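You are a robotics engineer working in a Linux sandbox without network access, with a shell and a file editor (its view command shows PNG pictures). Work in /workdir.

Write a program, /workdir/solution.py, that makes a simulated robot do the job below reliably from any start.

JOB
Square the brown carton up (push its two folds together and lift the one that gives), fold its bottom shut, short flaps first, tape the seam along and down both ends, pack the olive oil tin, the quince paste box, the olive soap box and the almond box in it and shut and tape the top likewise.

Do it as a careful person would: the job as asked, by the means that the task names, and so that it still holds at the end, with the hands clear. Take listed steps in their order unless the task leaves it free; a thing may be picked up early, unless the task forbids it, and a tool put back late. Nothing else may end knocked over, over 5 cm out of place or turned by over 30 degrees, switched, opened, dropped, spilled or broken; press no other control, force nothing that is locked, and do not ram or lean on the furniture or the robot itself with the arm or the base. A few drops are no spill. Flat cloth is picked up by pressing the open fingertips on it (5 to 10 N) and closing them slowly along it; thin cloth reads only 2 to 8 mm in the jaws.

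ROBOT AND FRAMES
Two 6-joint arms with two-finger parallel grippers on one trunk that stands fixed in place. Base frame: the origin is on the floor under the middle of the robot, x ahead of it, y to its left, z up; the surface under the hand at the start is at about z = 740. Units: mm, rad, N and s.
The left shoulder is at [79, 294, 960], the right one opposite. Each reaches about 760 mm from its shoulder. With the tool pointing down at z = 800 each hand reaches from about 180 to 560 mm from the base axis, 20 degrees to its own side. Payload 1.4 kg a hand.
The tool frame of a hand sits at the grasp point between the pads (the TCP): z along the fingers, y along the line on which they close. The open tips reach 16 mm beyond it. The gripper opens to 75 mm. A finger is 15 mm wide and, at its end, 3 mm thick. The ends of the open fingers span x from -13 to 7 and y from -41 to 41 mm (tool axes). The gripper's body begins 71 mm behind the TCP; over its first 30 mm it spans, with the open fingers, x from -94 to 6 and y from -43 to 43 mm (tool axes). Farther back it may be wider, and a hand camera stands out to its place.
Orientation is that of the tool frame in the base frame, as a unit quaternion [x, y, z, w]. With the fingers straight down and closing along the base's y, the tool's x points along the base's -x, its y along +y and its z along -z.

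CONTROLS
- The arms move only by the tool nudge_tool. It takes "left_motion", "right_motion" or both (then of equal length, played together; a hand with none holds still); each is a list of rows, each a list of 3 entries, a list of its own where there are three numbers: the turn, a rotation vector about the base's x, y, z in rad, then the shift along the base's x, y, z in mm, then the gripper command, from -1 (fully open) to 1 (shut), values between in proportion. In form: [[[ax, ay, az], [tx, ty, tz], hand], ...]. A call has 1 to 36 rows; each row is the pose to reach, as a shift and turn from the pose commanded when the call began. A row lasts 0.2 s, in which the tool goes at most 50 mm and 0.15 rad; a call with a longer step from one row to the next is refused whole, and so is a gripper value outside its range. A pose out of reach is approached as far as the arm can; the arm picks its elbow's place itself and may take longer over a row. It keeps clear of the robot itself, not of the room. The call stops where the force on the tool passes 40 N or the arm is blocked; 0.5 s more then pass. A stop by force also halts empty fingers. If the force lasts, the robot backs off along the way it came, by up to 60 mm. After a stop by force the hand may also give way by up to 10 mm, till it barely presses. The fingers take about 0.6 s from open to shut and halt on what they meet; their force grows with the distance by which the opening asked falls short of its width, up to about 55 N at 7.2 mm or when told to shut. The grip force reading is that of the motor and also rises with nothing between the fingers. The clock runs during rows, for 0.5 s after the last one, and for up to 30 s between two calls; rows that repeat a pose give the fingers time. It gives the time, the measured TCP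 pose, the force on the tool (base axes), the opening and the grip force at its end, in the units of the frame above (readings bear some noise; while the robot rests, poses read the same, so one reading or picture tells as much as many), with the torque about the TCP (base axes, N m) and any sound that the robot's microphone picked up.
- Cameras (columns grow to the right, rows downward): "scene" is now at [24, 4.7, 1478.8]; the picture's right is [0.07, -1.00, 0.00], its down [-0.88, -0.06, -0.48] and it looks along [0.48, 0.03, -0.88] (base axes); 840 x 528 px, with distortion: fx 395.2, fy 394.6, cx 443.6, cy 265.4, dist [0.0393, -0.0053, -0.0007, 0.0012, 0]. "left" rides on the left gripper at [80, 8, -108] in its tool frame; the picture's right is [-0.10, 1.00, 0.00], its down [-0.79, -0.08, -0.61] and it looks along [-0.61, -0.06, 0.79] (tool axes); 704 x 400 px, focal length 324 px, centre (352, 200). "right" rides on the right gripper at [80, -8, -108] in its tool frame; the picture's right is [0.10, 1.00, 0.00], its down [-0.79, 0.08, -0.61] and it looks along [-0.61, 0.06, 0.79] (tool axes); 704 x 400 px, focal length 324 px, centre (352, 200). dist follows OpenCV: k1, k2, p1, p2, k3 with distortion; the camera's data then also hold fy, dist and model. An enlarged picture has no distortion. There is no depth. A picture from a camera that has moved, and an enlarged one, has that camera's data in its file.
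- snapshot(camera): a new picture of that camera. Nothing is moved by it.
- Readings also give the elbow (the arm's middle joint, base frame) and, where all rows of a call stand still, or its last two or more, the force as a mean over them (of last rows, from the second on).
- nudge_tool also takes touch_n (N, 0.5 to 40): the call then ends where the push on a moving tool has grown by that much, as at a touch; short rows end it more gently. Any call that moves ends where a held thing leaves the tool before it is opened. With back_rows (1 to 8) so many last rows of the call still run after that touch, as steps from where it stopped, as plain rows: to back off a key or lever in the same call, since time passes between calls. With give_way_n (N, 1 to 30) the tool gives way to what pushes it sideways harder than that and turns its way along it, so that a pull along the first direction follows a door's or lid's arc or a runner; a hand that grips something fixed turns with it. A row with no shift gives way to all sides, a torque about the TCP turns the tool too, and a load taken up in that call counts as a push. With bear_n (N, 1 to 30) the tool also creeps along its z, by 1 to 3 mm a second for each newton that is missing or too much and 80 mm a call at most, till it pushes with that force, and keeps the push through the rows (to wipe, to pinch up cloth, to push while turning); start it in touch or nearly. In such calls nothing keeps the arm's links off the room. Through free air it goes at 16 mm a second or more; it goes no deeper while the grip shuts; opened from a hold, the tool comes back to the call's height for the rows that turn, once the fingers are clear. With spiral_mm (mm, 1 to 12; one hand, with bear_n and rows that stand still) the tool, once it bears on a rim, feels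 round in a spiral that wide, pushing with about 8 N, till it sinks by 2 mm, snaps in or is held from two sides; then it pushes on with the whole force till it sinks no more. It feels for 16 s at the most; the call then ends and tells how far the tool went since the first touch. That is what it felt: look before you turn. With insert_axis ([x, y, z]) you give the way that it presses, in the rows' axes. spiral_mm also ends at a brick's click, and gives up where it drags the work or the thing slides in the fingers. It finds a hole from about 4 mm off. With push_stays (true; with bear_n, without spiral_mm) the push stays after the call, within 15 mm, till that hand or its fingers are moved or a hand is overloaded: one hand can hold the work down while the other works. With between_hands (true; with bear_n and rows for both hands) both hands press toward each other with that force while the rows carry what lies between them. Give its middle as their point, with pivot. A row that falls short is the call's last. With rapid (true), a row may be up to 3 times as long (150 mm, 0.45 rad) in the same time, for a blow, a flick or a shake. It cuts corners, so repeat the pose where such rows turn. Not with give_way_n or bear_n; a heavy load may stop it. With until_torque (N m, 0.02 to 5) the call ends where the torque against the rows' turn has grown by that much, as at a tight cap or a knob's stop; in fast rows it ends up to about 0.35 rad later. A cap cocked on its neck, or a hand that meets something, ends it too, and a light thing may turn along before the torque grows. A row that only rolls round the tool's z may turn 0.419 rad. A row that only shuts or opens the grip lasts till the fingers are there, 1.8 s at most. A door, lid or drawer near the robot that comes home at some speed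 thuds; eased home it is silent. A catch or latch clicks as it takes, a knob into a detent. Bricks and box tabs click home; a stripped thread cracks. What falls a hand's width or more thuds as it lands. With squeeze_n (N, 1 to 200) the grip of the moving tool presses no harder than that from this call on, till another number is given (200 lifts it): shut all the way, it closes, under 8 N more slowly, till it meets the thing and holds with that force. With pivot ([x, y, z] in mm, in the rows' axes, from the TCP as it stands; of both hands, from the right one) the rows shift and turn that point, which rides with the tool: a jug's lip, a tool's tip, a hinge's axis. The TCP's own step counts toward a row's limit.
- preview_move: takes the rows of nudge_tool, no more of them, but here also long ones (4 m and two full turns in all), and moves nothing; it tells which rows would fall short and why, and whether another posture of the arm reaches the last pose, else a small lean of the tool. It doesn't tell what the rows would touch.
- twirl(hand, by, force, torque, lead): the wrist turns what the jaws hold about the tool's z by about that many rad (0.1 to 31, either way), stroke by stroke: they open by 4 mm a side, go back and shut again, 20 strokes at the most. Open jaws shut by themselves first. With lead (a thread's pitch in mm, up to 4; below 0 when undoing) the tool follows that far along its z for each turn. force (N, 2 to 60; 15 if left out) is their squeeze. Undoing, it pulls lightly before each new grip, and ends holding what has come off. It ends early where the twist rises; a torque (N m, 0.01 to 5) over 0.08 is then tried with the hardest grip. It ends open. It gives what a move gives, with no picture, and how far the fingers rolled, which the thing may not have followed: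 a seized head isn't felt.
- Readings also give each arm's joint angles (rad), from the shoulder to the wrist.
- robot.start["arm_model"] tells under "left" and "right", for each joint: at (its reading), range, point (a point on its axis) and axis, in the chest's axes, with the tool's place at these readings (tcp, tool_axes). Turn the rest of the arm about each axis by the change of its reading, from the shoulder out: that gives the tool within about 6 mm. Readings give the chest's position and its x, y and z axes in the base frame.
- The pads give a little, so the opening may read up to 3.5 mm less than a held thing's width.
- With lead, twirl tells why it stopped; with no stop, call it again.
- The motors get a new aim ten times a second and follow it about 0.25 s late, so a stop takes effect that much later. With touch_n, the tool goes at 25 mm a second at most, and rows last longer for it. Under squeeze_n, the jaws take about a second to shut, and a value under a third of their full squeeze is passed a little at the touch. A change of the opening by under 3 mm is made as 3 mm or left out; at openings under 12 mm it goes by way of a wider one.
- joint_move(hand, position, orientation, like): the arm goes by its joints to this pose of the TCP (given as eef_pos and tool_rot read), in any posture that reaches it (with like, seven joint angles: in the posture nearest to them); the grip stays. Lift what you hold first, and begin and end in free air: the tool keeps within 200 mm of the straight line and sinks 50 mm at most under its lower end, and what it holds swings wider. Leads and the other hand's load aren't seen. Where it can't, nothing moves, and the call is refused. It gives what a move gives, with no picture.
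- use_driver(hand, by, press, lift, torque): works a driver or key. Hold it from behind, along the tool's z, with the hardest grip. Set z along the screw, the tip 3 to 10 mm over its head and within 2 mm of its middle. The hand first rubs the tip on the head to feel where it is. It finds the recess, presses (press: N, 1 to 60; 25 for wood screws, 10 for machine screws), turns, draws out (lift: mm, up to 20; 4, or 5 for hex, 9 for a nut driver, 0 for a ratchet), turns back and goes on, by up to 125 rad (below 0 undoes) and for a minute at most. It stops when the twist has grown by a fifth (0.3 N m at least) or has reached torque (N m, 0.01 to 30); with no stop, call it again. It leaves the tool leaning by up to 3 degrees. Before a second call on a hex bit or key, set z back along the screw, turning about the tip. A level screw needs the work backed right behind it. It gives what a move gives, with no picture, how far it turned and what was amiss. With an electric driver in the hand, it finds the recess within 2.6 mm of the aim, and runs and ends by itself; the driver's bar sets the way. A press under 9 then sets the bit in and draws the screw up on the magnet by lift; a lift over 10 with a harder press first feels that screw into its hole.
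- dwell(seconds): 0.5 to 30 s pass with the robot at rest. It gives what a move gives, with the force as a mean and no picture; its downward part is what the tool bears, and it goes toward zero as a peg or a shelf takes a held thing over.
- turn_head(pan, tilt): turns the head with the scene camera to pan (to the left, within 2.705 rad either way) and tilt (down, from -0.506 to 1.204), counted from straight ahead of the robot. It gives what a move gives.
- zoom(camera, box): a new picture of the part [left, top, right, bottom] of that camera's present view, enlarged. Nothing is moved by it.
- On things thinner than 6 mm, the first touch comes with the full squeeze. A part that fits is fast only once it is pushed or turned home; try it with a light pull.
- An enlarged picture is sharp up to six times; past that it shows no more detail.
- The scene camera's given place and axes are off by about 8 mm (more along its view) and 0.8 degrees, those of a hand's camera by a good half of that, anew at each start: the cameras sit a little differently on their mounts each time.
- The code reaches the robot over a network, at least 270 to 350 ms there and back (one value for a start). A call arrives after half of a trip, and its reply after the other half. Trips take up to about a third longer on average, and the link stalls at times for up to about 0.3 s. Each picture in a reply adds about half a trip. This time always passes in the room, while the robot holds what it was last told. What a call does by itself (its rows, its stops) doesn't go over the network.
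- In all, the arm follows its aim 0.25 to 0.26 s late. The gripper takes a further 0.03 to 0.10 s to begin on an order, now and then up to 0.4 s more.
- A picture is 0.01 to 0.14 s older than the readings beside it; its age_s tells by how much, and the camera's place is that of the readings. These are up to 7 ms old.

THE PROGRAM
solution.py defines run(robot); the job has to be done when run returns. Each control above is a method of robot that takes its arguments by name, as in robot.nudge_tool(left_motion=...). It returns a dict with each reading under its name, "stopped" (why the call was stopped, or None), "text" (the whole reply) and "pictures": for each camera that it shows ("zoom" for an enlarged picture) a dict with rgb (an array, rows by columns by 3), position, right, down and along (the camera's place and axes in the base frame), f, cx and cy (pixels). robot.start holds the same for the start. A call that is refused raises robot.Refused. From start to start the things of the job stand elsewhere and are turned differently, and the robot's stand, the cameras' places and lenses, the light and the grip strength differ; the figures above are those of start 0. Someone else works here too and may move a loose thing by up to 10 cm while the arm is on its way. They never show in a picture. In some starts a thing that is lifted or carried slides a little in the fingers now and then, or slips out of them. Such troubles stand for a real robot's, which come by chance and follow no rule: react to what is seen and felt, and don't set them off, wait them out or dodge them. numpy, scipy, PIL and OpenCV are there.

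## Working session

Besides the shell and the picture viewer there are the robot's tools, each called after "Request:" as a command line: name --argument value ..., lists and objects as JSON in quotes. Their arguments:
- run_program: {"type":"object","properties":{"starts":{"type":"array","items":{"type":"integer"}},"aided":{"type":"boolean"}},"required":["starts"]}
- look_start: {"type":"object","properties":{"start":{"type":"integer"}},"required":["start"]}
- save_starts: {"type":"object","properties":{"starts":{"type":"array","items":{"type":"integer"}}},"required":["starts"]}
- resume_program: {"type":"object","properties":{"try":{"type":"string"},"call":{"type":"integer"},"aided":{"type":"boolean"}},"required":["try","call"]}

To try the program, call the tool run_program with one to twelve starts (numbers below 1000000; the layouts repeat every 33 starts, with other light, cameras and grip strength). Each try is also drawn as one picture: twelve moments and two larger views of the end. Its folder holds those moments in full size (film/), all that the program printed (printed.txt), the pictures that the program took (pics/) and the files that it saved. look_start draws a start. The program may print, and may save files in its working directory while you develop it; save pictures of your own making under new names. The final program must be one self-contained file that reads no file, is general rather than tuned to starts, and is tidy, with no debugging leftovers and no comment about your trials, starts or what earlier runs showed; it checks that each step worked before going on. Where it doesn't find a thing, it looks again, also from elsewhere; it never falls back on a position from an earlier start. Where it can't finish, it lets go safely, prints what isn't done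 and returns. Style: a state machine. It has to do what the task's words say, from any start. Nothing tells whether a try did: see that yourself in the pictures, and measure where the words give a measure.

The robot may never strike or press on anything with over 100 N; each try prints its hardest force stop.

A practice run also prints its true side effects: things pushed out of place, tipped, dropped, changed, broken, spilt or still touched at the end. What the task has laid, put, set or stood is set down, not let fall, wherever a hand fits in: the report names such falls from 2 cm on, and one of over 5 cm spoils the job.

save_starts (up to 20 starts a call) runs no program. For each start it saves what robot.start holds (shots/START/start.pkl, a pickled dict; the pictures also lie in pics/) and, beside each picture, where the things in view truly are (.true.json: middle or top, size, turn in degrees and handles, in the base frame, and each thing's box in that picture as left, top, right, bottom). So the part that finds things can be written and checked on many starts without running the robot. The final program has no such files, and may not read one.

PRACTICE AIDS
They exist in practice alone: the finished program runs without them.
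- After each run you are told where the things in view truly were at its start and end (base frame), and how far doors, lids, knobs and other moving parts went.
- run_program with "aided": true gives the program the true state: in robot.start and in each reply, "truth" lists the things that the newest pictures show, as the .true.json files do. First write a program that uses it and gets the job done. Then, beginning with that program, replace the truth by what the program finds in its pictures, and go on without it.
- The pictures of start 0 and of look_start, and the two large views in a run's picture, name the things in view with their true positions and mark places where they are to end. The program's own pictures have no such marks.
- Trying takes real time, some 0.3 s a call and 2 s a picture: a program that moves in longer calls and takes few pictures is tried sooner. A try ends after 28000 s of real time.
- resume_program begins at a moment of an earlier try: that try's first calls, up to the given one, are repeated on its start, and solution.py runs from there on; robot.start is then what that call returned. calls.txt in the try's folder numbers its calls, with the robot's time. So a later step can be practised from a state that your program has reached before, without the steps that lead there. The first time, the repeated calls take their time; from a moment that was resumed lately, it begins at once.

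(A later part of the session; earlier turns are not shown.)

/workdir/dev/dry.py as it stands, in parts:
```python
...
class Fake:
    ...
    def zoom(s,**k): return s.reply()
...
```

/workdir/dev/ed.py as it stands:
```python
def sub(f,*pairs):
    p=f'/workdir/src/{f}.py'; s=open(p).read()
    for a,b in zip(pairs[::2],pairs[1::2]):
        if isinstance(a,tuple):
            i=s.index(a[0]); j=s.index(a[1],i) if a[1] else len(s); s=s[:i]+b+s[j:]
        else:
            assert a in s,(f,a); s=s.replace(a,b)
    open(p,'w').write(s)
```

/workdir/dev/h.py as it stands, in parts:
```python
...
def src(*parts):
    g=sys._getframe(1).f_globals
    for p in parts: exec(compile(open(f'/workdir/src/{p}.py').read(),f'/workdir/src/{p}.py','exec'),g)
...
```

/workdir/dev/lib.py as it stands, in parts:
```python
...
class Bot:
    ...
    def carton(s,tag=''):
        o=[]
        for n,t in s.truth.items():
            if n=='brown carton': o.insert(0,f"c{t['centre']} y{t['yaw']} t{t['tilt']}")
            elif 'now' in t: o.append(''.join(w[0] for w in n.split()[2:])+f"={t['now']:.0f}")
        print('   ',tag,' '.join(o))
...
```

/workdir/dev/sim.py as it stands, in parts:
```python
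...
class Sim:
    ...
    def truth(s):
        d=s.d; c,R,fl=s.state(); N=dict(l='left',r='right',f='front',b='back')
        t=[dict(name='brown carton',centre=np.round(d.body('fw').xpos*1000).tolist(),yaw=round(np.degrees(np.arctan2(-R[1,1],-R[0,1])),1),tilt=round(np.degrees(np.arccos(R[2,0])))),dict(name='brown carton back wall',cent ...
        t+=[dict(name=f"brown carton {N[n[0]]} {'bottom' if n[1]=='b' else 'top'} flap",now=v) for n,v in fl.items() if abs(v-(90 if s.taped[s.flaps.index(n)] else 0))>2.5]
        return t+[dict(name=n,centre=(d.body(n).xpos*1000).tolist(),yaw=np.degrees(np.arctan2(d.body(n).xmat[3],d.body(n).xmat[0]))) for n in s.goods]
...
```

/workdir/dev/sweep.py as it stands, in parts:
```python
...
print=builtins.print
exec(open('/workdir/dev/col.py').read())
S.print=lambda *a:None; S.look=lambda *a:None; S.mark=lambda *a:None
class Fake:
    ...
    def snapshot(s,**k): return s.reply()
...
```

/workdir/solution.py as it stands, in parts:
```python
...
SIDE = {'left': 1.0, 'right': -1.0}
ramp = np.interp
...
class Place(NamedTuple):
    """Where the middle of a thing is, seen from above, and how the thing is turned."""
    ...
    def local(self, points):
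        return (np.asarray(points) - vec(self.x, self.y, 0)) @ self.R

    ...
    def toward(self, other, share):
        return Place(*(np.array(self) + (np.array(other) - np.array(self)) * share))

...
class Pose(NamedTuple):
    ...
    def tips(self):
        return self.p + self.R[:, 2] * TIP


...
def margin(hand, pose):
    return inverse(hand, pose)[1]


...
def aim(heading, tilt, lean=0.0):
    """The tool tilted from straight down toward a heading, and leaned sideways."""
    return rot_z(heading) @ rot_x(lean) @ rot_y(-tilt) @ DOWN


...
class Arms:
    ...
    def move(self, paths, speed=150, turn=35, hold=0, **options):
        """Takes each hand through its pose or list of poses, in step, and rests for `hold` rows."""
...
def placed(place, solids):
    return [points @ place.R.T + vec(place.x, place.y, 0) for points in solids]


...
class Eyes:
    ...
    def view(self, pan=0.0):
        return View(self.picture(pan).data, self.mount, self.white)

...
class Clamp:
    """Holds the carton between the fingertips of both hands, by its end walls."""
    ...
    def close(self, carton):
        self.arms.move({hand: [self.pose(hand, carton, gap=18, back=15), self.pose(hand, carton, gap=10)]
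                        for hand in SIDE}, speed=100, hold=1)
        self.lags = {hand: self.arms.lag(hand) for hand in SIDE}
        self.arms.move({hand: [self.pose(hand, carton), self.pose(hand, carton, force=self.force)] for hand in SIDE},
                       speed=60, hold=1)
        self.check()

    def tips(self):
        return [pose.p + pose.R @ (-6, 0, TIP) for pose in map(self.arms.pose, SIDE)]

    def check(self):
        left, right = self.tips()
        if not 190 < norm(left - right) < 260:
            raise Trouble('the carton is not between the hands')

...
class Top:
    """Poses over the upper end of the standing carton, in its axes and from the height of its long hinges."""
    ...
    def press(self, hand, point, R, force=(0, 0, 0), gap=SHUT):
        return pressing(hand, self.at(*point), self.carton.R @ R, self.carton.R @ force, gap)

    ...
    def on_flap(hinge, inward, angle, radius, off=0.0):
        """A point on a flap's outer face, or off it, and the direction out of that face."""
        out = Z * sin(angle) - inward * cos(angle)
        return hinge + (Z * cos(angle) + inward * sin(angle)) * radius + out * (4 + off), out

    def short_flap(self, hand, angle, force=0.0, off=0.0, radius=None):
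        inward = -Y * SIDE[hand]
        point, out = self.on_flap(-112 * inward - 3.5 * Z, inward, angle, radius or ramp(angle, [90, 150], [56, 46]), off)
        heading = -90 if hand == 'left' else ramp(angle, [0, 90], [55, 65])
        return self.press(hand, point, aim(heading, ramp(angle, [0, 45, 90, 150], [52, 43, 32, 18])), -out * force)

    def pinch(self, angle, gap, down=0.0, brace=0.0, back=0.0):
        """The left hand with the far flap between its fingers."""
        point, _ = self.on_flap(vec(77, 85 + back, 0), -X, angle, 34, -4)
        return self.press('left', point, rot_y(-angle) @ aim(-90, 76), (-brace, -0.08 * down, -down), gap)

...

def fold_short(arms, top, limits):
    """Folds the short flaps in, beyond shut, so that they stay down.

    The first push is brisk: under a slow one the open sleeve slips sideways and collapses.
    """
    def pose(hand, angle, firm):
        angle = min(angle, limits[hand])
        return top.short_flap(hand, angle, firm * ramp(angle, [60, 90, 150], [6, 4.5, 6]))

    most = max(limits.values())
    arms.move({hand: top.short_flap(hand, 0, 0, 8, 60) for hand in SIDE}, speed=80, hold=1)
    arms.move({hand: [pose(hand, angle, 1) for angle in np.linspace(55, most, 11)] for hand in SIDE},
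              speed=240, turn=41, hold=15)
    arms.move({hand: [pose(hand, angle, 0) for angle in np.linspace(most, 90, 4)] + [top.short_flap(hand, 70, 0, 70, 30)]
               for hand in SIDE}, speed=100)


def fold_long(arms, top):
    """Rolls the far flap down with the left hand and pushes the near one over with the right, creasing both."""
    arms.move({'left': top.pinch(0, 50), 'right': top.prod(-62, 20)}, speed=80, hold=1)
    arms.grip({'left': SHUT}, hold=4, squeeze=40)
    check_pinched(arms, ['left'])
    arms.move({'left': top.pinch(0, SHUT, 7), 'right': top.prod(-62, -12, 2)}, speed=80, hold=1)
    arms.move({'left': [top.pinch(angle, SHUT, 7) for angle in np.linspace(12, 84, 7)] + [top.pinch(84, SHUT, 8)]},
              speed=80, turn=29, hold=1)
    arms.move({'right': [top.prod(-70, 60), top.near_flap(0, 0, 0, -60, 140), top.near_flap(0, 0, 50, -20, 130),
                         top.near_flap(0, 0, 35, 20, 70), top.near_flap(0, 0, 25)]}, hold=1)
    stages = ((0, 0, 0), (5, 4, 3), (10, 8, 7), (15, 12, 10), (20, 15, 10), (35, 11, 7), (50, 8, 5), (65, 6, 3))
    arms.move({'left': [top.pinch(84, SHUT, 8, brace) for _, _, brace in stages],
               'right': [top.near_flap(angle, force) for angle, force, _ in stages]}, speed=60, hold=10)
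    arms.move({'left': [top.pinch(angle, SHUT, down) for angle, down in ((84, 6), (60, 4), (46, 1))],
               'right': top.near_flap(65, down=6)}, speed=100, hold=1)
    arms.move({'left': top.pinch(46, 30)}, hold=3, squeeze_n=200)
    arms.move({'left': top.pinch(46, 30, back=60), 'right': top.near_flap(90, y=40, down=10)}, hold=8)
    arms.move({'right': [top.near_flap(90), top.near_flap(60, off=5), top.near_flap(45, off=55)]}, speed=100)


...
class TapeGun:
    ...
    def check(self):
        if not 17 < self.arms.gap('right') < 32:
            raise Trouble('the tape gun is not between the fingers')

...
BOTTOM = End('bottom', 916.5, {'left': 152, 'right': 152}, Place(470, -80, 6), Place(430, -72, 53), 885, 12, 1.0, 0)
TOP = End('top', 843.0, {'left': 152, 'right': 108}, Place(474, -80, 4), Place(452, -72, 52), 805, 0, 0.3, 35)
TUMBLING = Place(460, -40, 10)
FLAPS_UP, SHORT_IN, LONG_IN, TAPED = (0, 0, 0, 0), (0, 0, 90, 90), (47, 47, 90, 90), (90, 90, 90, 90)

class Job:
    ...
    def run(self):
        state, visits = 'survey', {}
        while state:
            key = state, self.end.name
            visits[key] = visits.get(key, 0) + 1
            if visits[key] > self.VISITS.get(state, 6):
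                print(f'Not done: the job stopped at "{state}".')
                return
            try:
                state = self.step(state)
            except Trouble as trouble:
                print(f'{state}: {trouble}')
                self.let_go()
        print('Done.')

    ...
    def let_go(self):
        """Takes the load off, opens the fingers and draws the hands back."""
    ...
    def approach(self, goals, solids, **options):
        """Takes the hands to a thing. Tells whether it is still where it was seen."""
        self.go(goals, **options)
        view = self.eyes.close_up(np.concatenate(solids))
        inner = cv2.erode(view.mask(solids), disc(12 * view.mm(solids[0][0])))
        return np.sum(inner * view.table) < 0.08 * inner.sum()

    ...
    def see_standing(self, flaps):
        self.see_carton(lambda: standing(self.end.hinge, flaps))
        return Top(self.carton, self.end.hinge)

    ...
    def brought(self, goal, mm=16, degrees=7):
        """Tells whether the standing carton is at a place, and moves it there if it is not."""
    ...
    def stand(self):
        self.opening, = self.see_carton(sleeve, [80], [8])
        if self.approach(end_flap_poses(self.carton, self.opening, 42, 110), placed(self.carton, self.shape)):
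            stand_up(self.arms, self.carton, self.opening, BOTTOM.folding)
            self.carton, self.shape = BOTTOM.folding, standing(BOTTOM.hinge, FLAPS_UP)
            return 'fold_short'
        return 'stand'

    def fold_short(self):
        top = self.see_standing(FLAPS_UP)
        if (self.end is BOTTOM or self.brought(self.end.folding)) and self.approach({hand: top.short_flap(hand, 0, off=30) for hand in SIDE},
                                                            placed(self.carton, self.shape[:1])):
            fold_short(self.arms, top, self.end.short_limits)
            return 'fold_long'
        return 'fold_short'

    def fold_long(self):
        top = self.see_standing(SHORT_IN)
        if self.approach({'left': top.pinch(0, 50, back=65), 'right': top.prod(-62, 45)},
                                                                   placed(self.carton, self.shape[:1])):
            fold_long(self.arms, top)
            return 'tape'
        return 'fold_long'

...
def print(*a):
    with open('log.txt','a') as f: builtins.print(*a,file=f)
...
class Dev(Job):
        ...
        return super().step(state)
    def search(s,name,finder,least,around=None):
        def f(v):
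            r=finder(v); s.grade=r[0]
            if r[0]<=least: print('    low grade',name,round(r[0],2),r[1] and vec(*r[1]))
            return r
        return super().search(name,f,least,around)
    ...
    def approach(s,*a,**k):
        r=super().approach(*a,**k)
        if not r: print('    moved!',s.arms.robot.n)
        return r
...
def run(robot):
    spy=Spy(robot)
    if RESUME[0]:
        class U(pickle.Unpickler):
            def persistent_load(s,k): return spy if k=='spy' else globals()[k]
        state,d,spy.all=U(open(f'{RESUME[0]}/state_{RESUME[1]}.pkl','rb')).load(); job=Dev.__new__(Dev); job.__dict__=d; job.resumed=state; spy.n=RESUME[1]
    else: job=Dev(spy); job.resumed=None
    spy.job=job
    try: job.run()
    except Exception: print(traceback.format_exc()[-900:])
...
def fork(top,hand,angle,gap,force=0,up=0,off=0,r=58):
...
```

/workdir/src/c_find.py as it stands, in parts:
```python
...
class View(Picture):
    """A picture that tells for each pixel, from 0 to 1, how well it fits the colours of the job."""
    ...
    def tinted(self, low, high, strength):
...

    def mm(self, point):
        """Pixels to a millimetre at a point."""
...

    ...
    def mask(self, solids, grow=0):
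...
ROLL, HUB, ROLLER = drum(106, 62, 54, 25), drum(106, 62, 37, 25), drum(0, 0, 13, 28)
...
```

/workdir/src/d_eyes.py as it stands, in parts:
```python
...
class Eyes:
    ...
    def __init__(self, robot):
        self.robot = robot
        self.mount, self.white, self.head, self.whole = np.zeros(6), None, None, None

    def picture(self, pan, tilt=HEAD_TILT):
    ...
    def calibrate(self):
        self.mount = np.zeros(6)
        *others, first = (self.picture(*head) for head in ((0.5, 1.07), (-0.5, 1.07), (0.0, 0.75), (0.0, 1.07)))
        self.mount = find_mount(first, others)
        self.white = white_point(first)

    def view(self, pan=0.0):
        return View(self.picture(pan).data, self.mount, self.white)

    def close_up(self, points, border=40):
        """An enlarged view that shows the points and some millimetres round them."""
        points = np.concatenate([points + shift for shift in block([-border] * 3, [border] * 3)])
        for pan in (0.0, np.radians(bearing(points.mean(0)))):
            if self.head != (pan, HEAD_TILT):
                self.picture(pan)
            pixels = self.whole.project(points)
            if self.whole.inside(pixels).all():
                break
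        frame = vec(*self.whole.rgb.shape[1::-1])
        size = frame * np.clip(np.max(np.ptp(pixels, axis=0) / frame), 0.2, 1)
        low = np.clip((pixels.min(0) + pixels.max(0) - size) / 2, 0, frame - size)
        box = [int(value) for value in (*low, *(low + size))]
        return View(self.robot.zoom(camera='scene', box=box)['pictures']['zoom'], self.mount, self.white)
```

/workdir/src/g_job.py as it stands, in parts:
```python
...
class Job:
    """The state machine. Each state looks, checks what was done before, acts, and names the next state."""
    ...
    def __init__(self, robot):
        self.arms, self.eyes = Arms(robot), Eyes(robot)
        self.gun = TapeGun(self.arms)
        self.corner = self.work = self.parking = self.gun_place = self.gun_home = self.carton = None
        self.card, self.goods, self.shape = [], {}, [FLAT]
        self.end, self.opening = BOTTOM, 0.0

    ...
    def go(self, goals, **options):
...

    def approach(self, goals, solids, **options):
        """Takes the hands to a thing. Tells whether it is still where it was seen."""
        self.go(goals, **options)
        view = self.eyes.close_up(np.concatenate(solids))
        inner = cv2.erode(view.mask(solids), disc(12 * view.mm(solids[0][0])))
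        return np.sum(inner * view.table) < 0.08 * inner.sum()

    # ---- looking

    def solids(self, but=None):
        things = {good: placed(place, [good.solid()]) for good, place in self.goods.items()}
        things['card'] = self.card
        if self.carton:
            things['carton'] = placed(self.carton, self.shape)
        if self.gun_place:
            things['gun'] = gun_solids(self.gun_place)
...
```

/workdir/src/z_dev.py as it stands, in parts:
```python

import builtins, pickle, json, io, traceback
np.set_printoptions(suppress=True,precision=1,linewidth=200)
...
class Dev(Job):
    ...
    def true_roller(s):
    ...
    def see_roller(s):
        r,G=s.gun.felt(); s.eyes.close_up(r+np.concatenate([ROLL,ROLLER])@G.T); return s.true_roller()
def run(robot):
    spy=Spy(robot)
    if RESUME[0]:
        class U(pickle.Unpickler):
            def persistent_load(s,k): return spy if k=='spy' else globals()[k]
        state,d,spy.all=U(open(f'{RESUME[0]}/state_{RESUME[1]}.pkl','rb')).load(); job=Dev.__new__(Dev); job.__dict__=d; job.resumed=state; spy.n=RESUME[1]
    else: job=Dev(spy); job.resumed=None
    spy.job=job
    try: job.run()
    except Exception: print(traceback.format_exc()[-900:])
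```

```bash
cd /workdir; cat > /tmp/e.py <<'E'
import sys; sys.path.insert(0,'/workdir/dev')
from ed import sub
sub('f_moves',('def fold_short','def fold_long'),'''def start_short(arms, top):
    """Bends the short flaps half in with the pads. On the smooth fingertips the open sleeve would slip and collapse."""
    arms.move({hand: top.fork(hand, 0, off=10) for hand in SIDE}, speed=80, hold=1)
    arms.move({hand: [top.fork(hand, angle, min(angle / 2, 6.5)) for angle in np.linspace(0, 70, 8)] for hand in SIDE},
              speed=80, hold=2)
    arms.move({hand: [top.fork(hand, 35), top.fork(hand, 15, off=10), top.fork(hand, 0, off=25, up=45)] for hand in SIDE},
              speed=100)


def fold_short(arms, top, limits):
    """Folds the short flaps in, beyond shut, so that they stay down."""
    def pose(hand, angle, firm):
        angle = min(angle, limits[hand])
        return top.short_flap(hand, angle, firm * ramp(angle, [0, 15, 50, 90, 150], [0, 6, 5, 4, 6]))

    most = max(limits.values())
    arms.move({hand: [pose(hand, angle, 1) for angle in np.linspace(0, most, 12)] for hand in SIDE}, speed=80, hold=15)
    arms.move({hand: [pose(hand, angle, 0) for angle in np.linspace(most, 90, 4)] + [top.short_flap(hand, 70, 0, 70, 30)]
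               for hand in SIDE}, speed=100)


''',
"    def pinch(self, angle, gap","""    def fork(self, hand, angle, force=0.0, off=0.0, up=0.0, gap=40):
        \"\"\"The open hand astride its short flap, with the pad of the outer finger on it.\"\"\"
        inward, R = -Y * SIDE[hand], aim(0, 15, -32 * SIDE[hand])
        point, out = self.on_flap(-112 * inward - 3.5 * Z - 4 * SIDE[hand] * X, inward, angle, 56, off - 2)
        return self.press(hand, point + Z * up - R[:, 1] * SIDE[hand] * gap / 2, R, -out * force, gap)

    def pinch(self, angle, gap""")
sub('g_job',("    def fold_short(self):","    def fold_long(self)"),'''    def start_short(self):
        top = self.see_standing(FLAPS_UP)
        if self.approach({hand: top.fork(hand, 0, off=20, up=40) for hand in SIDE}, placed(self.carton, self.shape[:1])):
            start_short(self.arms, top)
            return 'fold_short'
        return 'start_short'

    def fold_short(self):
        top = self.see_standing(FLAPS_UP if self.end is TOP else SHORT_BENT)
        if (self.end is BOTTOM or self.brought(self.end.folding)) and self.approach(
                {hand: top.short_flap(hand, 0, off=30) for hand in SIDE}, placed(self.carton, self.shape[:1])):
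            fold_short(self.arms, top, self.end.short_limits)
            return 'fold_long'
        return 'fold_short'

''',"FLAPS_UP, SHORT_IN, LONG_IN, TAPED = (0, 0, 0, 0), (0","FLAPS_UP, SHORT_BENT = (0, 0, 0, 0), (0, 0, 30, 30)\nSHORT_IN, LONG_IN, TAPED = (0",
"FLAPS_UP)\n            return 'fold_short'\n        return 'stand'","FLAPS_UP)\n            return 'start_short'\n        return 'stand'")
sub('z_dev',"job.resumed=state;","job.resumed=RESUME[2] or state;","                self.let_go" if 0 else "    def search(s,name","""    def let_go(s):
        super().let_go(); s.troubles=getattr(s,'troubles',0)+1
        if s.troubles>=TROUBLES: s.eyes.view(); raise ValueError('troubles')
    def search(s,name""")
E
python3 /tmp/e.py; cat > dv <<'E'
#!/bin/bash
# dv [stop state] [run call [state]]: builds the practice program
cd /workdir; r=""; [ -n "$2" ] && r=$(ls -d /workdir/runs/$2* | head -1)
cat src/{a_base,b_pic,c_find,d_eyes,e_plan,f_moves,g_job,z_dev}.py > solution.py
echo "STOP='$1'; RESUME=('$r',${3:-0},'$4'); FIX=${FIX:-1}; TROUBLES=${TR:-1}" >> solution.py; python3 -m py_compile solution.py
E
cat > /tmp/a.py <<'E'
import sys; sys.path.insert(0,'/workdir/dev')
from h import *
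src('a_base','b_pic','c_find','e_plan','f_moves')
t=Top(Place(476,-76,7),916.5)
for h in SIDE:
  for a in (0,35,70): p=t.fork(h,a); print(h,a,t.carton.local(p.tips)-Z*t.z,p.R[:,2].round(2).tolist(),margin(h,p))
E
python3 /tmp/a.py; ./dv turn_over 092 96 start_short
```

```text
left 0 [-4.  97.  63.1] [0.32, -0.48, -0.82] 41.90274918114946
left 35 [-4.  64.6 54.1] [0.32, -0.48, -0.82] 42.88862745767236
left 70 [-4.  43.1 28.1] [0.32, -0.48, -0.82] 47.56717020006103
right 0 [  4.  -97.   63.1] [0.19, 0.54, -0.82] 19.9823056271254
right 35 [  4.  -64.6  54.1] [0.19, 0.54, -0.82] 25.460015960171333
right 70 [  4.  -43.1  28.1] [0.19, 0.54, -0.82] 33.273721574838646
```

Request:
resume_program --try "runs/092_start24" --call 96 --aided true

```text
start 24: the program ran to its end; ended at 407 s after 63 calls; force stops 0; side effects: none; picture: runs/098_start24/film.png
truly, at the start (base frame, mm): brown carton middle [476.0, -173.0, 742.0], turned -91.0 degrees; olive oil tin middle [433.0, 90.0, 759.0], turned -55.0 degrees; brown carton inside top [431.0, -172.0, 818.0], turned -91.0 degrees; quince paste box middle [453.0, 250.0, 756.0], turned -12.0 degrees; olive soap box middle [578.0, 66.0, 755.0], turned 79.0 degrees; almond box middle [581.0, 227.0, 759.0], turned -165.0 degrees; brown carton left bottom flap middle [391.0, -136.0, 748.0], turned to 0.0 degrees (shut 90.0, open 0.0); brown carton front bottom flap middle [387.0, -171.0, 742.0], turned to 0.0 degrees (shut 90.0, open 0.0); brown carton left wall middle [476.0, -137.0, 748.0], turned to 2.0 degrees (shut 90.0, open 0.0); brown carton back bottom flap middle [385.0, -321.0, 751.0], turned to 0.0 degrees (shut 90.0, open 0.0); brown carton back wall middle [474.0, -322.0, 751.0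], turned to 178.0 degrees (shut 90.0, open 0.0); brown carton left top flap middle [561.0, -138.0, 748.0], turned to 0.0 degrees (shut 90.0, open 0.0); brown carton front top flap middle [565.0, -174.0, 742.0], turned to 0.0 degrees (shut 90.0, open 0.0); brown carton back top flap middle [563.0, -323.0, 751.0], turned to 0.0 degrees (shut 90.0, open 0.0); green tape gun middle [520.0, -512.0, 769.0], turned 15.0 degrees
truly, at the end (base frame, mm): brown carton middle [383.0, -124.0, 866.0], turned -39.0 degrees; olive oil tin middle [401.0, 374.0, 759.0], turned -1.0 degrees; quince paste box middle [431.0, 293.0, 756.0], turned 0.0 degrees; olive soap box middle [565.0, 291.0, 755.0], turned 102.0 degrees; almond box middle [538.0, 416.0, 759.0], turned -143.0 degrees; green tape gun middle [520.0, -512.0, 769.0], turned 15.0 degrees; brown carton right wall middle [520.0, -136.0, 866.0], turned to 87.4 degrees (shut 90.0, open 0.0); brown carton right top flap middle [520.0, -136.0, 782.0], turned to 0.1 degrees (shut 90.0, open 0.0); brown carton right bottom flap middle [492.0, -111.0, 912.0], turned to 92.1 degrees (shut 90.0, open 0.0); brown carton front top flap middle [383.0, -124.0, 778.0], turned to 0.5 degrees (shut 90.0, open 0.0); spindle block middle [450.0, 838.0, 755.0], turned -90.0 degrees
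truly, parts that move: brown carton left bottom flap turns from 90 (shut) to 0 (open) degrees: 0 at the start, 0 to 161.3 on the way, 94 at the end; brown carton front bottom flap turns from 90 (shut) to 0 (open) degrees: 0 at the start, -1.6 to 90.5 on the way, 49 at the end; brown carton left wall turns from 90 (shut) to 0 (open) degrees: 2 at the start, 2 to 88.2 on the way, 87.4 at the end; brown carton back bottom flap turns from 90 (shut) to 0 (open) degrees: 0 at the start, -2.3 to 82.2 on the way, 47.8 at the end; brown carton back wall turns from 90 (shut) to 0 (open) degrees: 178 at the start, 91.8 to 178 on the way, 92.6 at the end; brown carton left top flap turns from 90 (shut) to 0 (open) degrees: 0 at the start, 0 to 0 on the way, -0 at the end; brown carton front top flap turns from 90 (shut) to 0 (open) degrees: 0 at the start, -0.8 to 3.1 on the way, 0.5 at the end; brown carton back top flap turns from 90 (shut) to 0 (open) degrees: 0 at the start, 0 to 4.6 on the way, 1.1 at the end
```

```bash
cd /workdir; ./lg
```

```text
== 098_start24
[96 t0] survey
[96 t0] start_short
    carton [476. -76.   7.] err [ 3.  -2.8 -1.8] g0.89  t90 rbf=-1 rw=87 
[103 t242] fold_short
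    carton [475. -71.   7.] err [ 3.1 -2.6 -1.8] g0.87  t90 rbf=37 rw=87 
[109 t265] fold_long
    carton [478. -70.   7.] err [ 0.1 -1.7 -1.4] g0.93  t90 rw=88 
[123 t311] tape
    carton [484. -61.   5.] err [-0.5 -0.3 -0.1] g0.87  t90  
[134 t339] tape
    carton [431. -64.  51.] err [ 1.5 -1.2  0.7] g0.90  t90  
    gun [ 520. -512.   15.] err [ 1.  -1.8  0. ] g0.73 tilt0 
    moved! 139
[139 t352] tape
    carton [431. -64.  51.] err [ 1.5 -1.2  0.3] g0.89  t90  
    gun [ 520. -512.   15.] err [ 1.7 -1.6  0. ] g0.73 tilt0 
    moved! 144
[144 t366] tape
    carton [431. -64.  51.] err [ 1.5 -1.6  0.3] g0.89  t90  
    gun [ 520. -512.   15.] err [ 1.  -1.8  0. ] g0.73 tilt0 
    moved! 149
[149 t379] tape
    carton [431. -64.  51.] err [ 1.5 -1.6  0.3] g0.89  t90  
    gun [ 520. -512.   15.] err [ 1.7 -1.6  0. ] g0.73 tilt0 
    moved! 154
[154 t393] tape
    carton [431. -64.  51.] err [ 1.5 -1.6  0.3] g0.89  t90  
    gun [ 520. -512.   15.] err [ 1.  -1.8  0. ] g0.73 tilt0 
    moved! 159
Not done: the job stopped at "tape".
```

```bash
cd /workdir; ./sh 098 3 520 104-140
```

```text
(no output)
```

View /workdir/m.png

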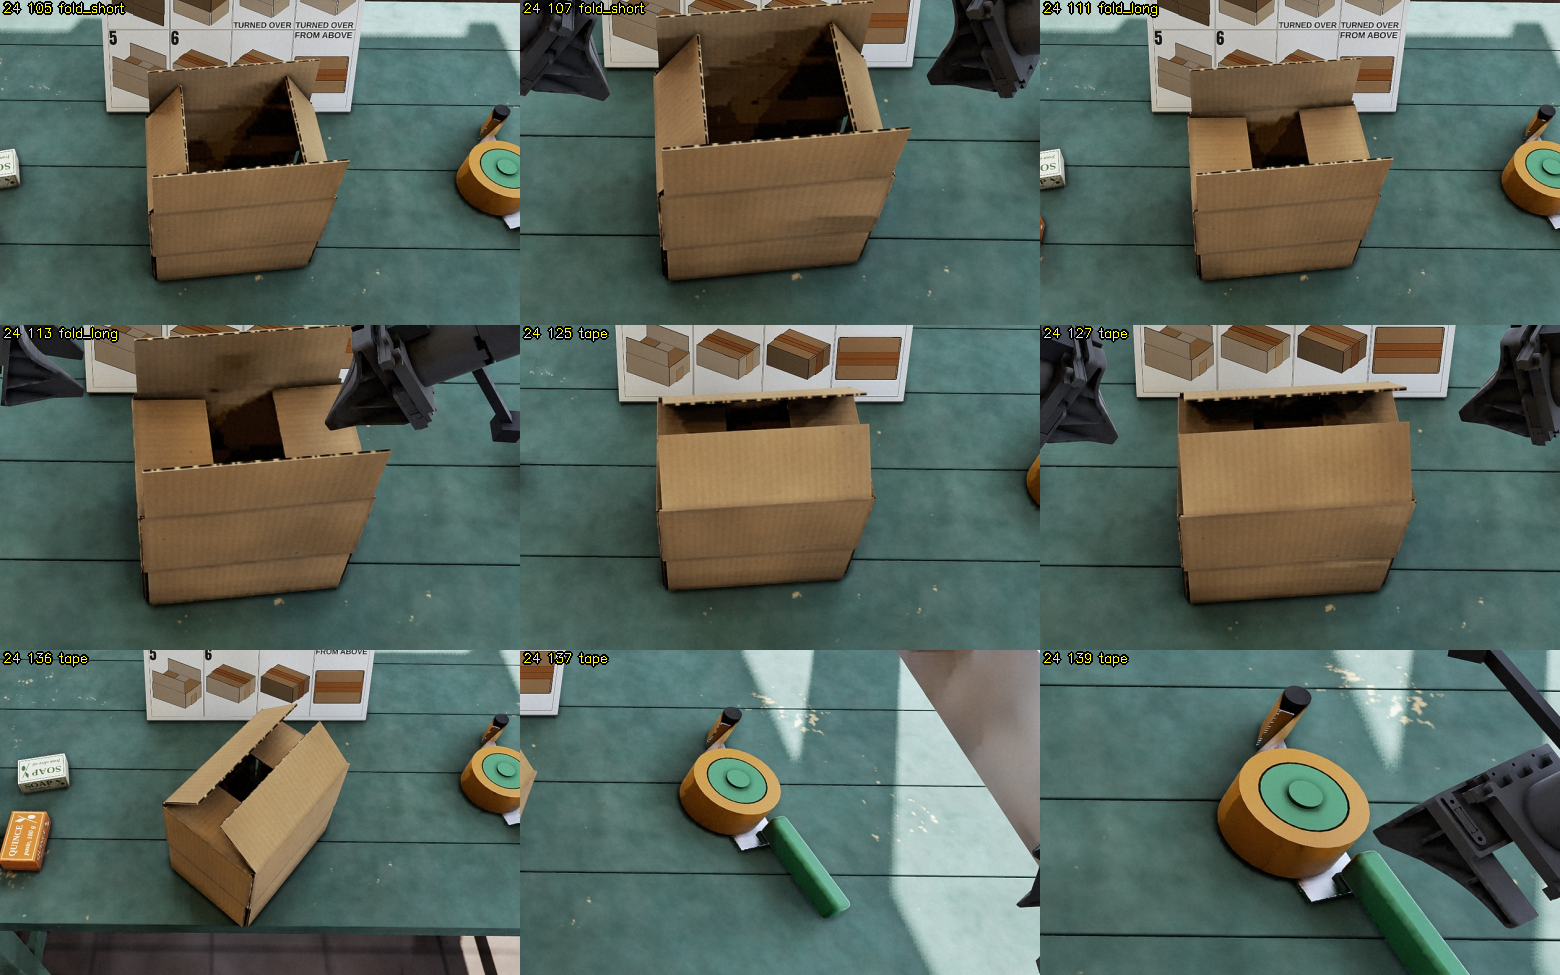

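```bash
cd /workdir; cat > /tmp/e.py <<'E'
import sys; sys.path.insert(0,'/workdir/dev')
from ed import sub
sub('g_job',("    def approach(","    # ---- looking"),'''    def approach(self, goals, solids, **options):
        """Takes the hands to a thing that was just seen. Tells whether it is still there."""
        before = self.eyes.last
        self.go(goals, **options)
        inner = before.mask(solids)
        bared = np.sum(inner * self.eyes.again().table * (1 - before.tinted(160, 214, 0.05)))
        corners = np.concatenate(solids)
        confirmed = np.shape(self.doubted) == corners.shape and np.abs(self.doubted - corners).max() < 6
        moved = bared > 6 * before.mm(corners[0]) * np.sqrt(inner.sum()) and not confirmed
        self.doubted = corners if moved else None
        return not moved

''',"self.gun_home = self.carton = None","self.gun_home = self.carton = self.doubted = None")
sub('d_eyes',"self.mount, self.white, self.head, self.whole = np.zeros(6), None, None, None","self.mount = np.zeros(6)\n        self.white = self.head = self.whole = self.box = self.last = None",
"        return View(self.picture(pan).data, self.mount, self.white)","        self.box, self.last = None, View(self.picture(pan).data, self.mount, self.white)\n        return self.last",
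("        box = [int",None),'''        self.box = [int(value) for value in (*low, *(low + size))]
        return self.again()

    def again(self):
        """The last view, taken anew."""
        if not self.box:
            return self.view(self.head[0])
        self.last = View(self.robot.zoom(camera='scene', box=self.box)['pictures']['zoom'], self.mount, self.white)
        return self.last
''')
sub('z_dev',"s.eyes.close_up(r+np.concatenate([ROLL,ROLLER])@G.T); return s.true_roller()","s.eyes.close_up(r+np.concatenate([ROLL,ROLLER])@G.T); t=s.true_roller(); s.arms.robot.snapshot(camera='right'); return t",
"job.__dict__=d;","job.__dict__={**Job(spy).__dict__,**d};")
E
python3 /tmp/e.py; ./dv "" 098 134
```

```text
(no output)
```

Request:
resume_program --try "runs/098_start24" --call 134 --aided true

```text
start 24: the program ran to its end; ended at 534 s after 73 calls; force stops 0; side effects: none; picture: runs/099_start24/film.png
truly, at the start (base frame, mm): brown carton middle [476.0, -173.0, 742.0], turned -91.0 degrees; olive oil tin middle [433.0, 90.0, 759.0], turned -55.0 degrees; brown carton inside top [431.0, -172.0, 818.0], turned -91.0 degrees; quince paste box middle [453.0, 250.0, 756.0], turned -12.0 degrees; olive soap box middle [578.0, 66.0, 755.0], turned 79.0 degrees; almond box middle [581.0, 227.0, 759.0], turned -165.0 degrees; brown carton left bottom flap middle [391.0, -136.0, 748.0], turned to 0.0 degrees (shut 90.0, open 0.0); brown carton front bottom flap middle [387.0, -171.0, 742.0], turned to 0.0 degrees (shut 90.0, open 0.0); brown carton left wall middle [476.0, -137.0, 748.0], turned to 2.0 degrees (shut 90.0, open 0.0); brown carton back bottom flap middle [385.0, -321.0, 751.0], turned to 0.0 degrees (shut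 90.0, open 0.0); brown carton back wall middle [474.0, -322.0, 751.0], turned to 178.0 degrees (shut 90.0, open 0.0); brown carton left top flap middle [561.0, -138.0, 748.0], turned to 0.0 degrees (shut 90.0, open 0.0); brown carton front top flap middle [565.0, -174.0, 742.0], turned to 0.0 degrees (shut 90.0, open 0.0); brown carton back top flap middle [563.0, -323.0, 751.0], turned to 0.0 degrees (shut 90.0, open 0.0); green tape gun middle [520.0, -512.0, 769.0], turned 15.0 degrees
truly, at the end (base frame, mm): brown carton middle [697.0, 21.0, 792.0], turned -89.0 degrees; olive oil tin middle [401.0, 374.0, 759.0], turned -1.0 degrees; brown carton inside top [620.0, 19.0, 748.0], turned -89.0 degrees; quince paste box middle [431.0, 293.0, 756.0], turned 0.0 degrees; olive soap box middle [565.0, 291.0, 755.0], turned 102.0 degrees; almond box middle [538.0, 416.0, 759.0], turned -143.0 degrees; green tape gun middle [521.0, -507.0, 769.0], turned 27.0 degrees; spindle block middle [450.0, 838.0, 755.0], turned -90.0 degrees
truly, parts that move: brown carton left bottom flap turns from 90 (shut) to 0 (open) degrees: 0 at the start, 0 to 161.3 on the way, 91.6 at the end; brown carton front bottom flap turns from 90 (shut) to 0 (open) degrees: 0 at the start, -1.6 to 90.5 on the way, 90.3 at the end; brown carton left wall turns from 90 (shut) to 0 (open) degrees: 2 at the start, 2 to 88.2 on the way, 87.4 at the end; brown carton back bottom flap turns from 90 (shut) to 0 (open) degrees: 0 at the start, -2.3 to 90.1 on the way, 90.1 at the end; brown carton back wall turns from 90 (shut) to 0 (open) degrees: 178 at the start, 91.8 to 178 on the way, 92.6 at the end; brown carton left top flap turns from 90 (shut) to 0 (open) degrees: 0 at the start, 0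 to 5.2 on the way, 0.8 at the end; brown carton front top flap turns from 90 (shut) to 0 (open) degrees: 0 at the start, -0.8 to 3.1 on the way, 1 at the end; brown carton back top flap turns from 90 (shut) to 0 (open) degrees: 0 at the start, 0 to 5.2 on the way, 0.5 at the end
```

```bash
cd /workdir; ./lg
```

```text
== 099_start24
[134 t0] survey
[134 t0] tape
    carton [431. -64.  51.] err [ 1.1 -1.2  0.5] g0.89  t90  
    gun [ 520. -512.   15.] err [ 1.8 -1.4  0. ] g0.73 tilt0 
    roller off [ 7.2  2.8 -4.1] slope 87 tilt 93
   >> 154 heard: rip
   >> 155 heard: rip
   >> 156 heard: rip
   >> 157 heard: rip
   >> 159 heard: rip, rip, rip, rip
   >> 161 heard: rip
   >> 162 heard: rip
   >> 163 heard: rip
   >> 164 heard: snap
[167 t431] lay_gun
[172 t447] check_tape
    carton [434. -68.  52.] err [ 2.  -1.8  0.6] g0.94  t90  
    gun [ 521. -507.   27.] err [ 1.7 -1.3  0. ] g0.74 tilt0 
[175 t453] turn_over
    carton [434. -68.  52.] err [ 1.7 -1.4  0.6] g0.94  t90  
[187 t480] turn_over
    carton [460. -36.   9.] err [ 1.  -1.4 -0.5] g0.95  t90  
[196 t504] turn_upright
    carton [353. -55.  11.] err [41.3  2.4  0.1] g0.81  t90 rbf=92 rtf=0 rw=87 BAD
turn_upright: the carton is not between the hands
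     ~~~~~~~~~~~~~~~~~~~~^^
  File "solution.py", line 1765, in turn_upright
    clamp.tumble(self.carton, goal.shifted(12, 0), 856, 830)
    ~~~~~~~~~~~~^^^^^^^^^^^^^^^^^^^^^^^^^^^^^^^^^^^^^^^^^^^^
  File "solution.py", line 1232, in tumble
    self.check()
    ~~~~~~~~~~^^
  File "solution.py", line 1195, in check
    raise Trouble('the carton is not between the hands')
<run_path>.Trouble: the carton is not between the hands

During handling of the above exception, another exception occurred:

Traceback (most recent call last):
  File "solution.py", line 1881, in run
    try: job.run()
         ~~~~~~~^^
  File "solution.py", line 1484, in run
    self.let_go()
    ~~~~~~~~~~~^^
  File "solution.py", line 1836, in let_go
    if s.troubles>=TROUBLES: s.eyes.view(); raise ValueError('troubles')
                                            ^^^^^^^^^^^^^^^^^^^^^^^^^^^^
ValueError: troubles
```

```bash
cd /workdir; ./sh 099 3 520 140-210
```

```text
(no output)
```

View /workdir/m.png

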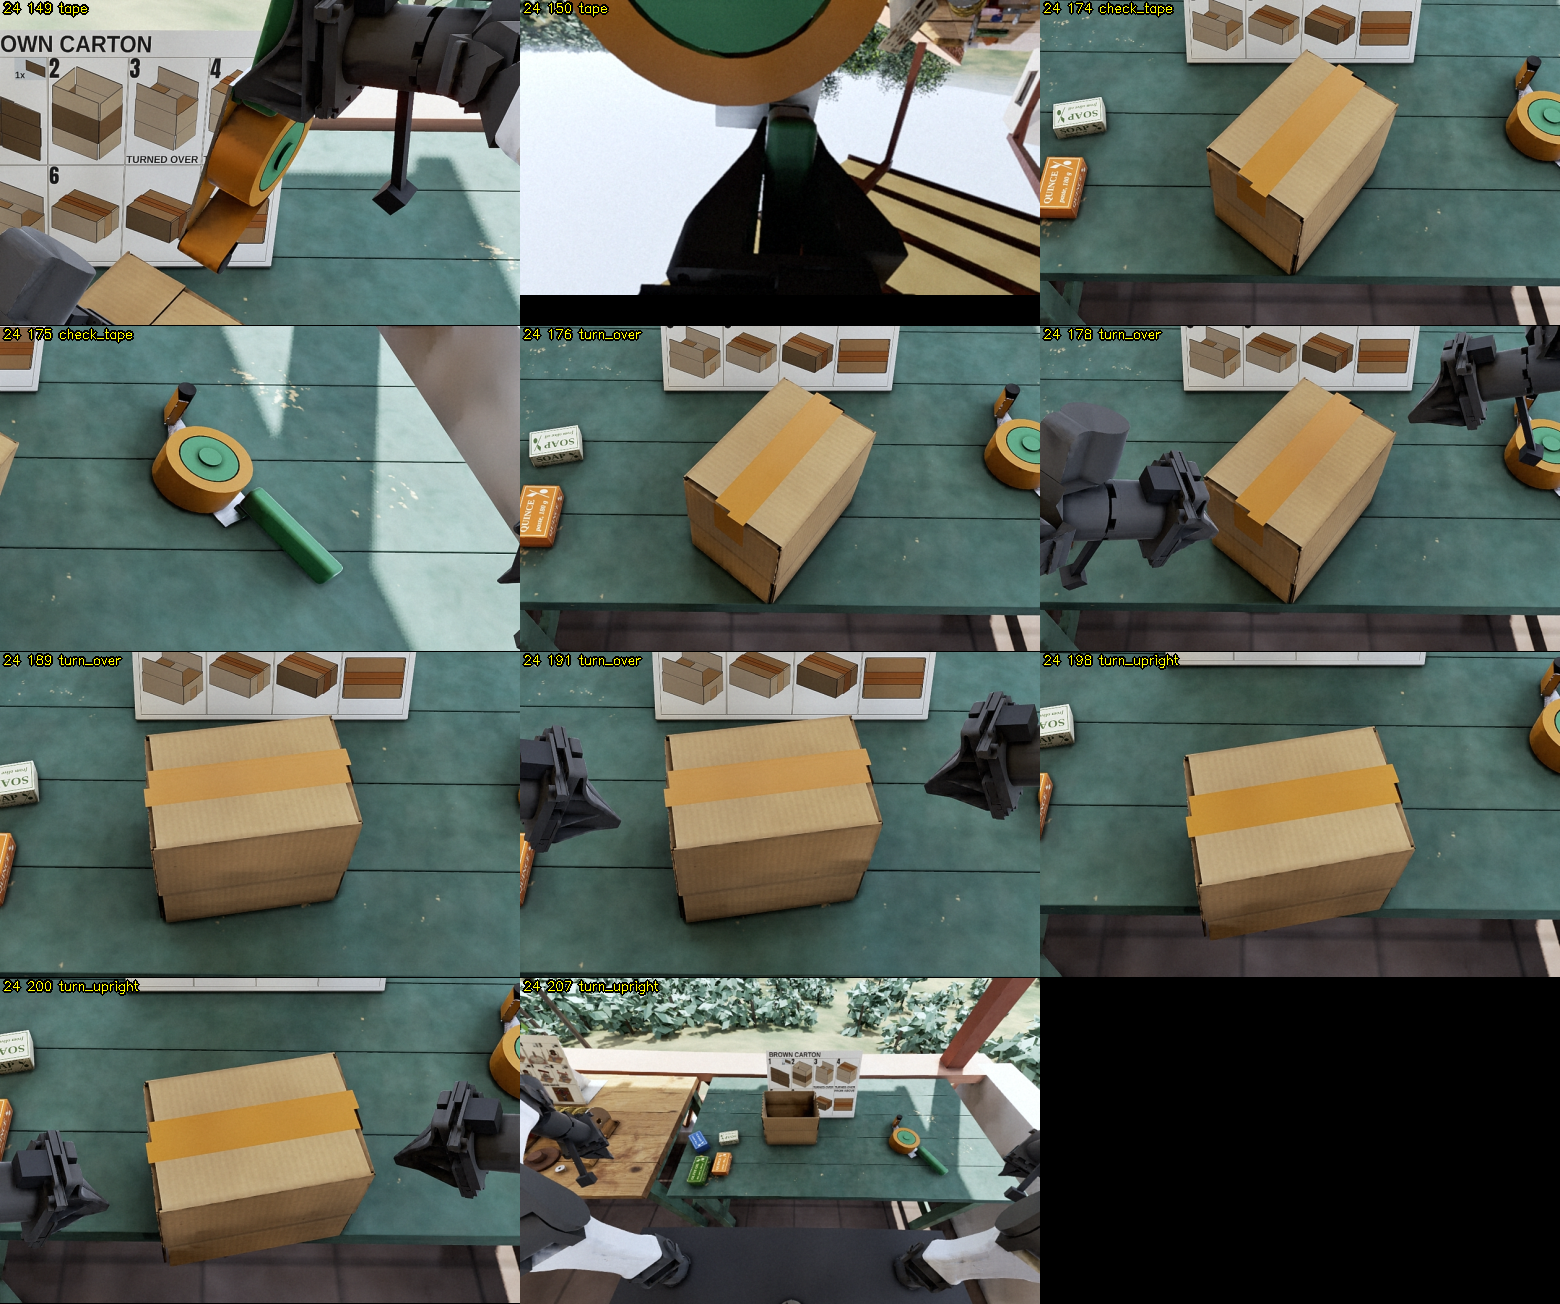

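```bash
cd /workdir; grep -n "def tumble" -A16 dev/p.py dev/g.py dev/x.py | cut -c1-230 | tail -22; grep -n "tumble(" dev/*.py | cut -c1-250; ./dv pack 099 187; cat >> solution.py <<'E'
def peek(s,tag):
    a=s.arms; a.robot.snapshot(camera='scene'); c=a.robot.truth.get('brown carton',{})
    print(tag,*[t.round() for t in s.tips()],c.get('centre'),c.get('yaw'),c.get('tilt'))
def tumble(self, start, goal, high, end):
        self.close(start); peek(self,'closed')
        for share in (0.25, 0.5, 0.75, 1):
            self.arms.move({hand: [self.pose(hand, start.toward(goal, share), (high - self.z) * share, force=self.force, lift=0.5)] for hand in SIDE}, speed=60, turn=23, hold=1); peek(self,share)
        self.check()
        self.arms.move({hand: self.pose(hand, goal, end - 8 - self.z, force=self.force) for hand in SIDE}, speed=50, hold=1); peek(self,'down')
        raise ValueError
Clamp.tumble=tumble
E
sed -i 's/print(traceback.format_exc()\[-900:\])/print(traceback.format_exc()[-(600,60)[isinstance(sys.exc_info()[1],ValueError)]:])/; s/^import builtins,/import sys, builtins,/' src/z_dev.py solution.py
```

```text
dev/g.py-132-    b.move(**both(*[pose(1,t,zup,F,0,1) for t in np.linspace(0.5,1,4)[1:]]),speed=80,turn=0.5,hold=1); b.snap(); b.carton('turned'); b.show('turned')
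dev/g.py-133-    b.move(**both(pose(1,1,z1-4,F),pose(1,1,z1),pose(1,1,z1,0,20),pose(1,1,z1,0,25,0,110)),speed=80,hold=1); b.snap(); b.carton('free')
dev/g.py-134-def clamp(h,c,yaw,F=0.0,gap=0.0,lift=0.0,back=0.0):
dev/g.py-135-    Yw=Rz(yaw); s=SIDE[h]; k=np.clip((np.degrees(yaw)-15)/38,0,1)
dev/g.py-136-    R=Yw@(aim(-80-40*k,62) if h=='left' else aim(55-25*k-back*0.15*k,60,17*k-back*0.1*k))
dev/g.py-137-    t=c+Yw@(A(0,s*(113.5+gap),0)+back*(A(0,0.2,0.7) if h=='left' else A(-0.8*k,-0.2*(1-k),0.8-0.35*k)))
--
dev/g.py:139:def tumble(b,c,yaw,c1,yaw1,rho,F=6):
dev/g.py-140-    """a quarter turn about the long axis"""
dev/g.py-141-    x0,z0,zup,x1,z1={0:(-55,863,930,-3,873),90:(-36,795,856,-24,830)}[rho]
dev/g.py-142-    P0=A(*c,z0)+Rz(yaw)@X*x0; P1=A(*c1,z1)+Rz(yaw1)@X*x1; bias={h:0 for h in SIDE}
dev/g.py-143-    def pose(u,z,*k):
dev/g.py-144-        P=P0+(P1-P0)*u; return (A(P[0],P[1],z),yaw+(yaw1-yaw)*u)+k
dev/g.py-145-    def both(*ps): return {h:[(lambda w:(w[0]-bias[h],)+w[1:])(clamp(h,*p)) for p in ps] for h in SIDE}
dev/g.py-146-    b.move(**{h:jpath(b,h,*clamp(h,*pose(0,z0,0,25,0,90))) for h in SIDE})
dev/g.py-147-    b.move(**both(pose(0,z0,0,18,0,15),pose(0,z0,0,10)),speed=100,hold=1); b.show('beside')
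dev/g.py-148-    bias={h:b.pos(h)-b.p[h] for h in SIDE}
dev/g.py-149-    b.move(**both(pose(0,z0,0,0),pose(0,z0,F)),speed=60,hold=1); b.show('clamp'); b.snap(); b.carton('clamp')
dev/g.py-150-    for us in ((0.25,0.5),(0.75,1)):
dev/g.py-151-        b.move(**both(*[pose(u,z0+(zup-z0)*u,F,0,0.5) for u in us]),speed=60,turn=0.4,hold=1); b.snap(); b.carton('lifted'); b.show('lifted')
dev/g.py-152-    b.move(**both(pose(1,z1-8,F)),speed=50,hold=1); b.snap(); b.carton('down')
dev/g.py-153-    b.move(**both(pose(1,z1),pose(1,z1,0,20),pose(1,z1,0,25,0,90)),speed=80,hold=1); b.snap(); b.carton('free')
dev/g.py:106:def tumble(b,c,yaw,c1,yaw1,rho,F=7):
dev/g.py:121:def tumble(b,c,yaw,c1,yaw1,rho,F=7):
dev/g.py:139:def tumble(b,c,yaw,c1,yaw1,rho,F=6):
```

Request:
resume_program --try "runs/099_start24" --call 187 --aided true

```text
start 24: the program ran to its end; ended at 507 s after 17 calls; force stops 0; side effects: produce carton right is still touched; produce carton left is still touched; picture: runs/100_start24/film.png
truly, at the start (base frame, mm): brown carton middle [476.0, -173.0, 742.0], turned -91.0 degrees; olive oil tin middle [433.0, 90.0, 759.0], turned -55.0 degrees; brown carton inside top [431.0, -172.0, 818.0], turned -91.0 degrees; quince paste box middle [453.0, 250.0, 756.0], turned -12.0 degrees; olive soap box middle [578.0, 66.0, 755.0], turned 79.0 degrees; almond box middle [581.0, 227.0, 759.0], turned -165.0 degrees; brown carton left bottom flap middle [391.0, -136.0, 748.0], turned to 0.0 degrees (shut 90.0, open 0.0); brown carton front bottom flap middle [387.0, -171.0, 742.0], turned to 0.0 degrees (shut 90.0, open 0.0); brown carton left wall middle [476.0, -137.0, 748.0], turned to 2.0 degrees (shut 90.0, open 0.0); brown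 carton back bottom flap middle [385.0, -321.0, 751.0], turned to 0.0 degrees (shut 90.0, open 0.0); brown carton back wall middle [474.0, -322.0, 751.0], turned to 178.0 degrees (shut 90.0, open 0.0); brown carton left top flap middle [561.0, -138.0, 748.0], turned to 0.0 degrees (shut 90.0, open 0.0); brown carton front top flap middle [565.0, -174.0, 742.0], turned to 0.0 degrees (shut 90.0, open 0.0); brown carton back top flap middle [563.0, -323.0, 751.0], turned to 0.0 degrees (shut 90.0, open 0.0); green tape gun middle [520.0, -512.0, 769.0], turned 15.0 degrees
truly, at the end (base frame, mm): brown carton middle [366.0, -55.0, 867.0], turned -78.0 degrees; olive oil tin middle [401.0, 374.0, 759.0], turned -1.0 degrees; brown carton inside top [441.0, -39.0, 912.0], turned -78.0 degrees; quince paste box middle [431.0, 293.0, 756.0], turned 0.0 degrees; olive soap box middle [565.0, 291.0, 755.0], turned 102.0 degrees; almond box middle [538.0, 416.0, 759.0], turned -143.0 degrees; brown carton left wall middle [419.0, 67.0, 866.0], turned to 87.4 degrees (shut 90.0, open 0.0); brown carton right wall middle [464.0, -152.0, 868.0], turned to 87.4 degrees (shut 90.0, open 0.0); brown carton left top flap middle [420.0, 67.0, 782.0], turned to -0.0 degrees (shut 90.0, open 0.0); brown carton right top flap middle [464.0, -153.0, 783.0], turned to 0.1 degrees (shut 90.0, open 0.0); brown carton left bottom flap middle [425.0, 30.0, 911.0], turned to 93.8 degrees (shut 90.0, open 0.0); brown carton right bottom flap middle [458.0, -114.0, 913.0], turned to 92.0 degrees (shut 90.0, open 0.0); brown carton front bottom flap middle [403.0, -47.0, 918.0], turned to 90.3 degrees (shut 90.0, open 0.0); brown carton front top flap middle [366.0, -55.0, 778.0], turned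 to 0.5 degrees (shut 90.0, open 0.0); brown carton back bottom flap middle [480.0, -38.0, 918.0], turned to 90.3 degrees (shut 90.0, open 0.0); brown carton back wall middle [518.0, -30.0, 867.0], turned to 92.6 degrees (shut 90.0, open 0.0)
truly, parts that move: brown carton left bottom flap turns from 90 (shut) to 0 (open) degrees: 0 at the start, 0 to 94 on the way, 93.8 at the end; brown carton front bottom flap turns from 90 (shut) to 0 (open) degrees: 0 at the start, 0 to 90.4 on the way, 90.3 at the end; brown carton left wall turns from 90 (shut) to 0 (open) degrees: 2 at the start, 2 to 87.4 on the way, 87.4 at the end; brown carton back bottom flap turns from 90 (shut) to 0 (open) degrees: 0 at the start, 0 to 90.3 on the way, 90.3 at the end; brown carton back wall turns from 90 (shut) to 0 (open) degrees: 178 at the start, 92.6 to 178 on the way, 92.6 at the end; brown carton left top flap turns from 90 (shut) to 0 (open) degrees: 0 at the start, 0 to 0 on the way, -0 at the end; brown carton front top flap turns from 90 (shut) to 0 (open) degrees: 0 at the start, 0 to 0.9 on the way, 0.5 at the end; brown carton back top flap turns from 90 (shut) to 0 (open) degrees: 0 at the start, 0 to 1.6 on the way, 1.6 at the end
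```

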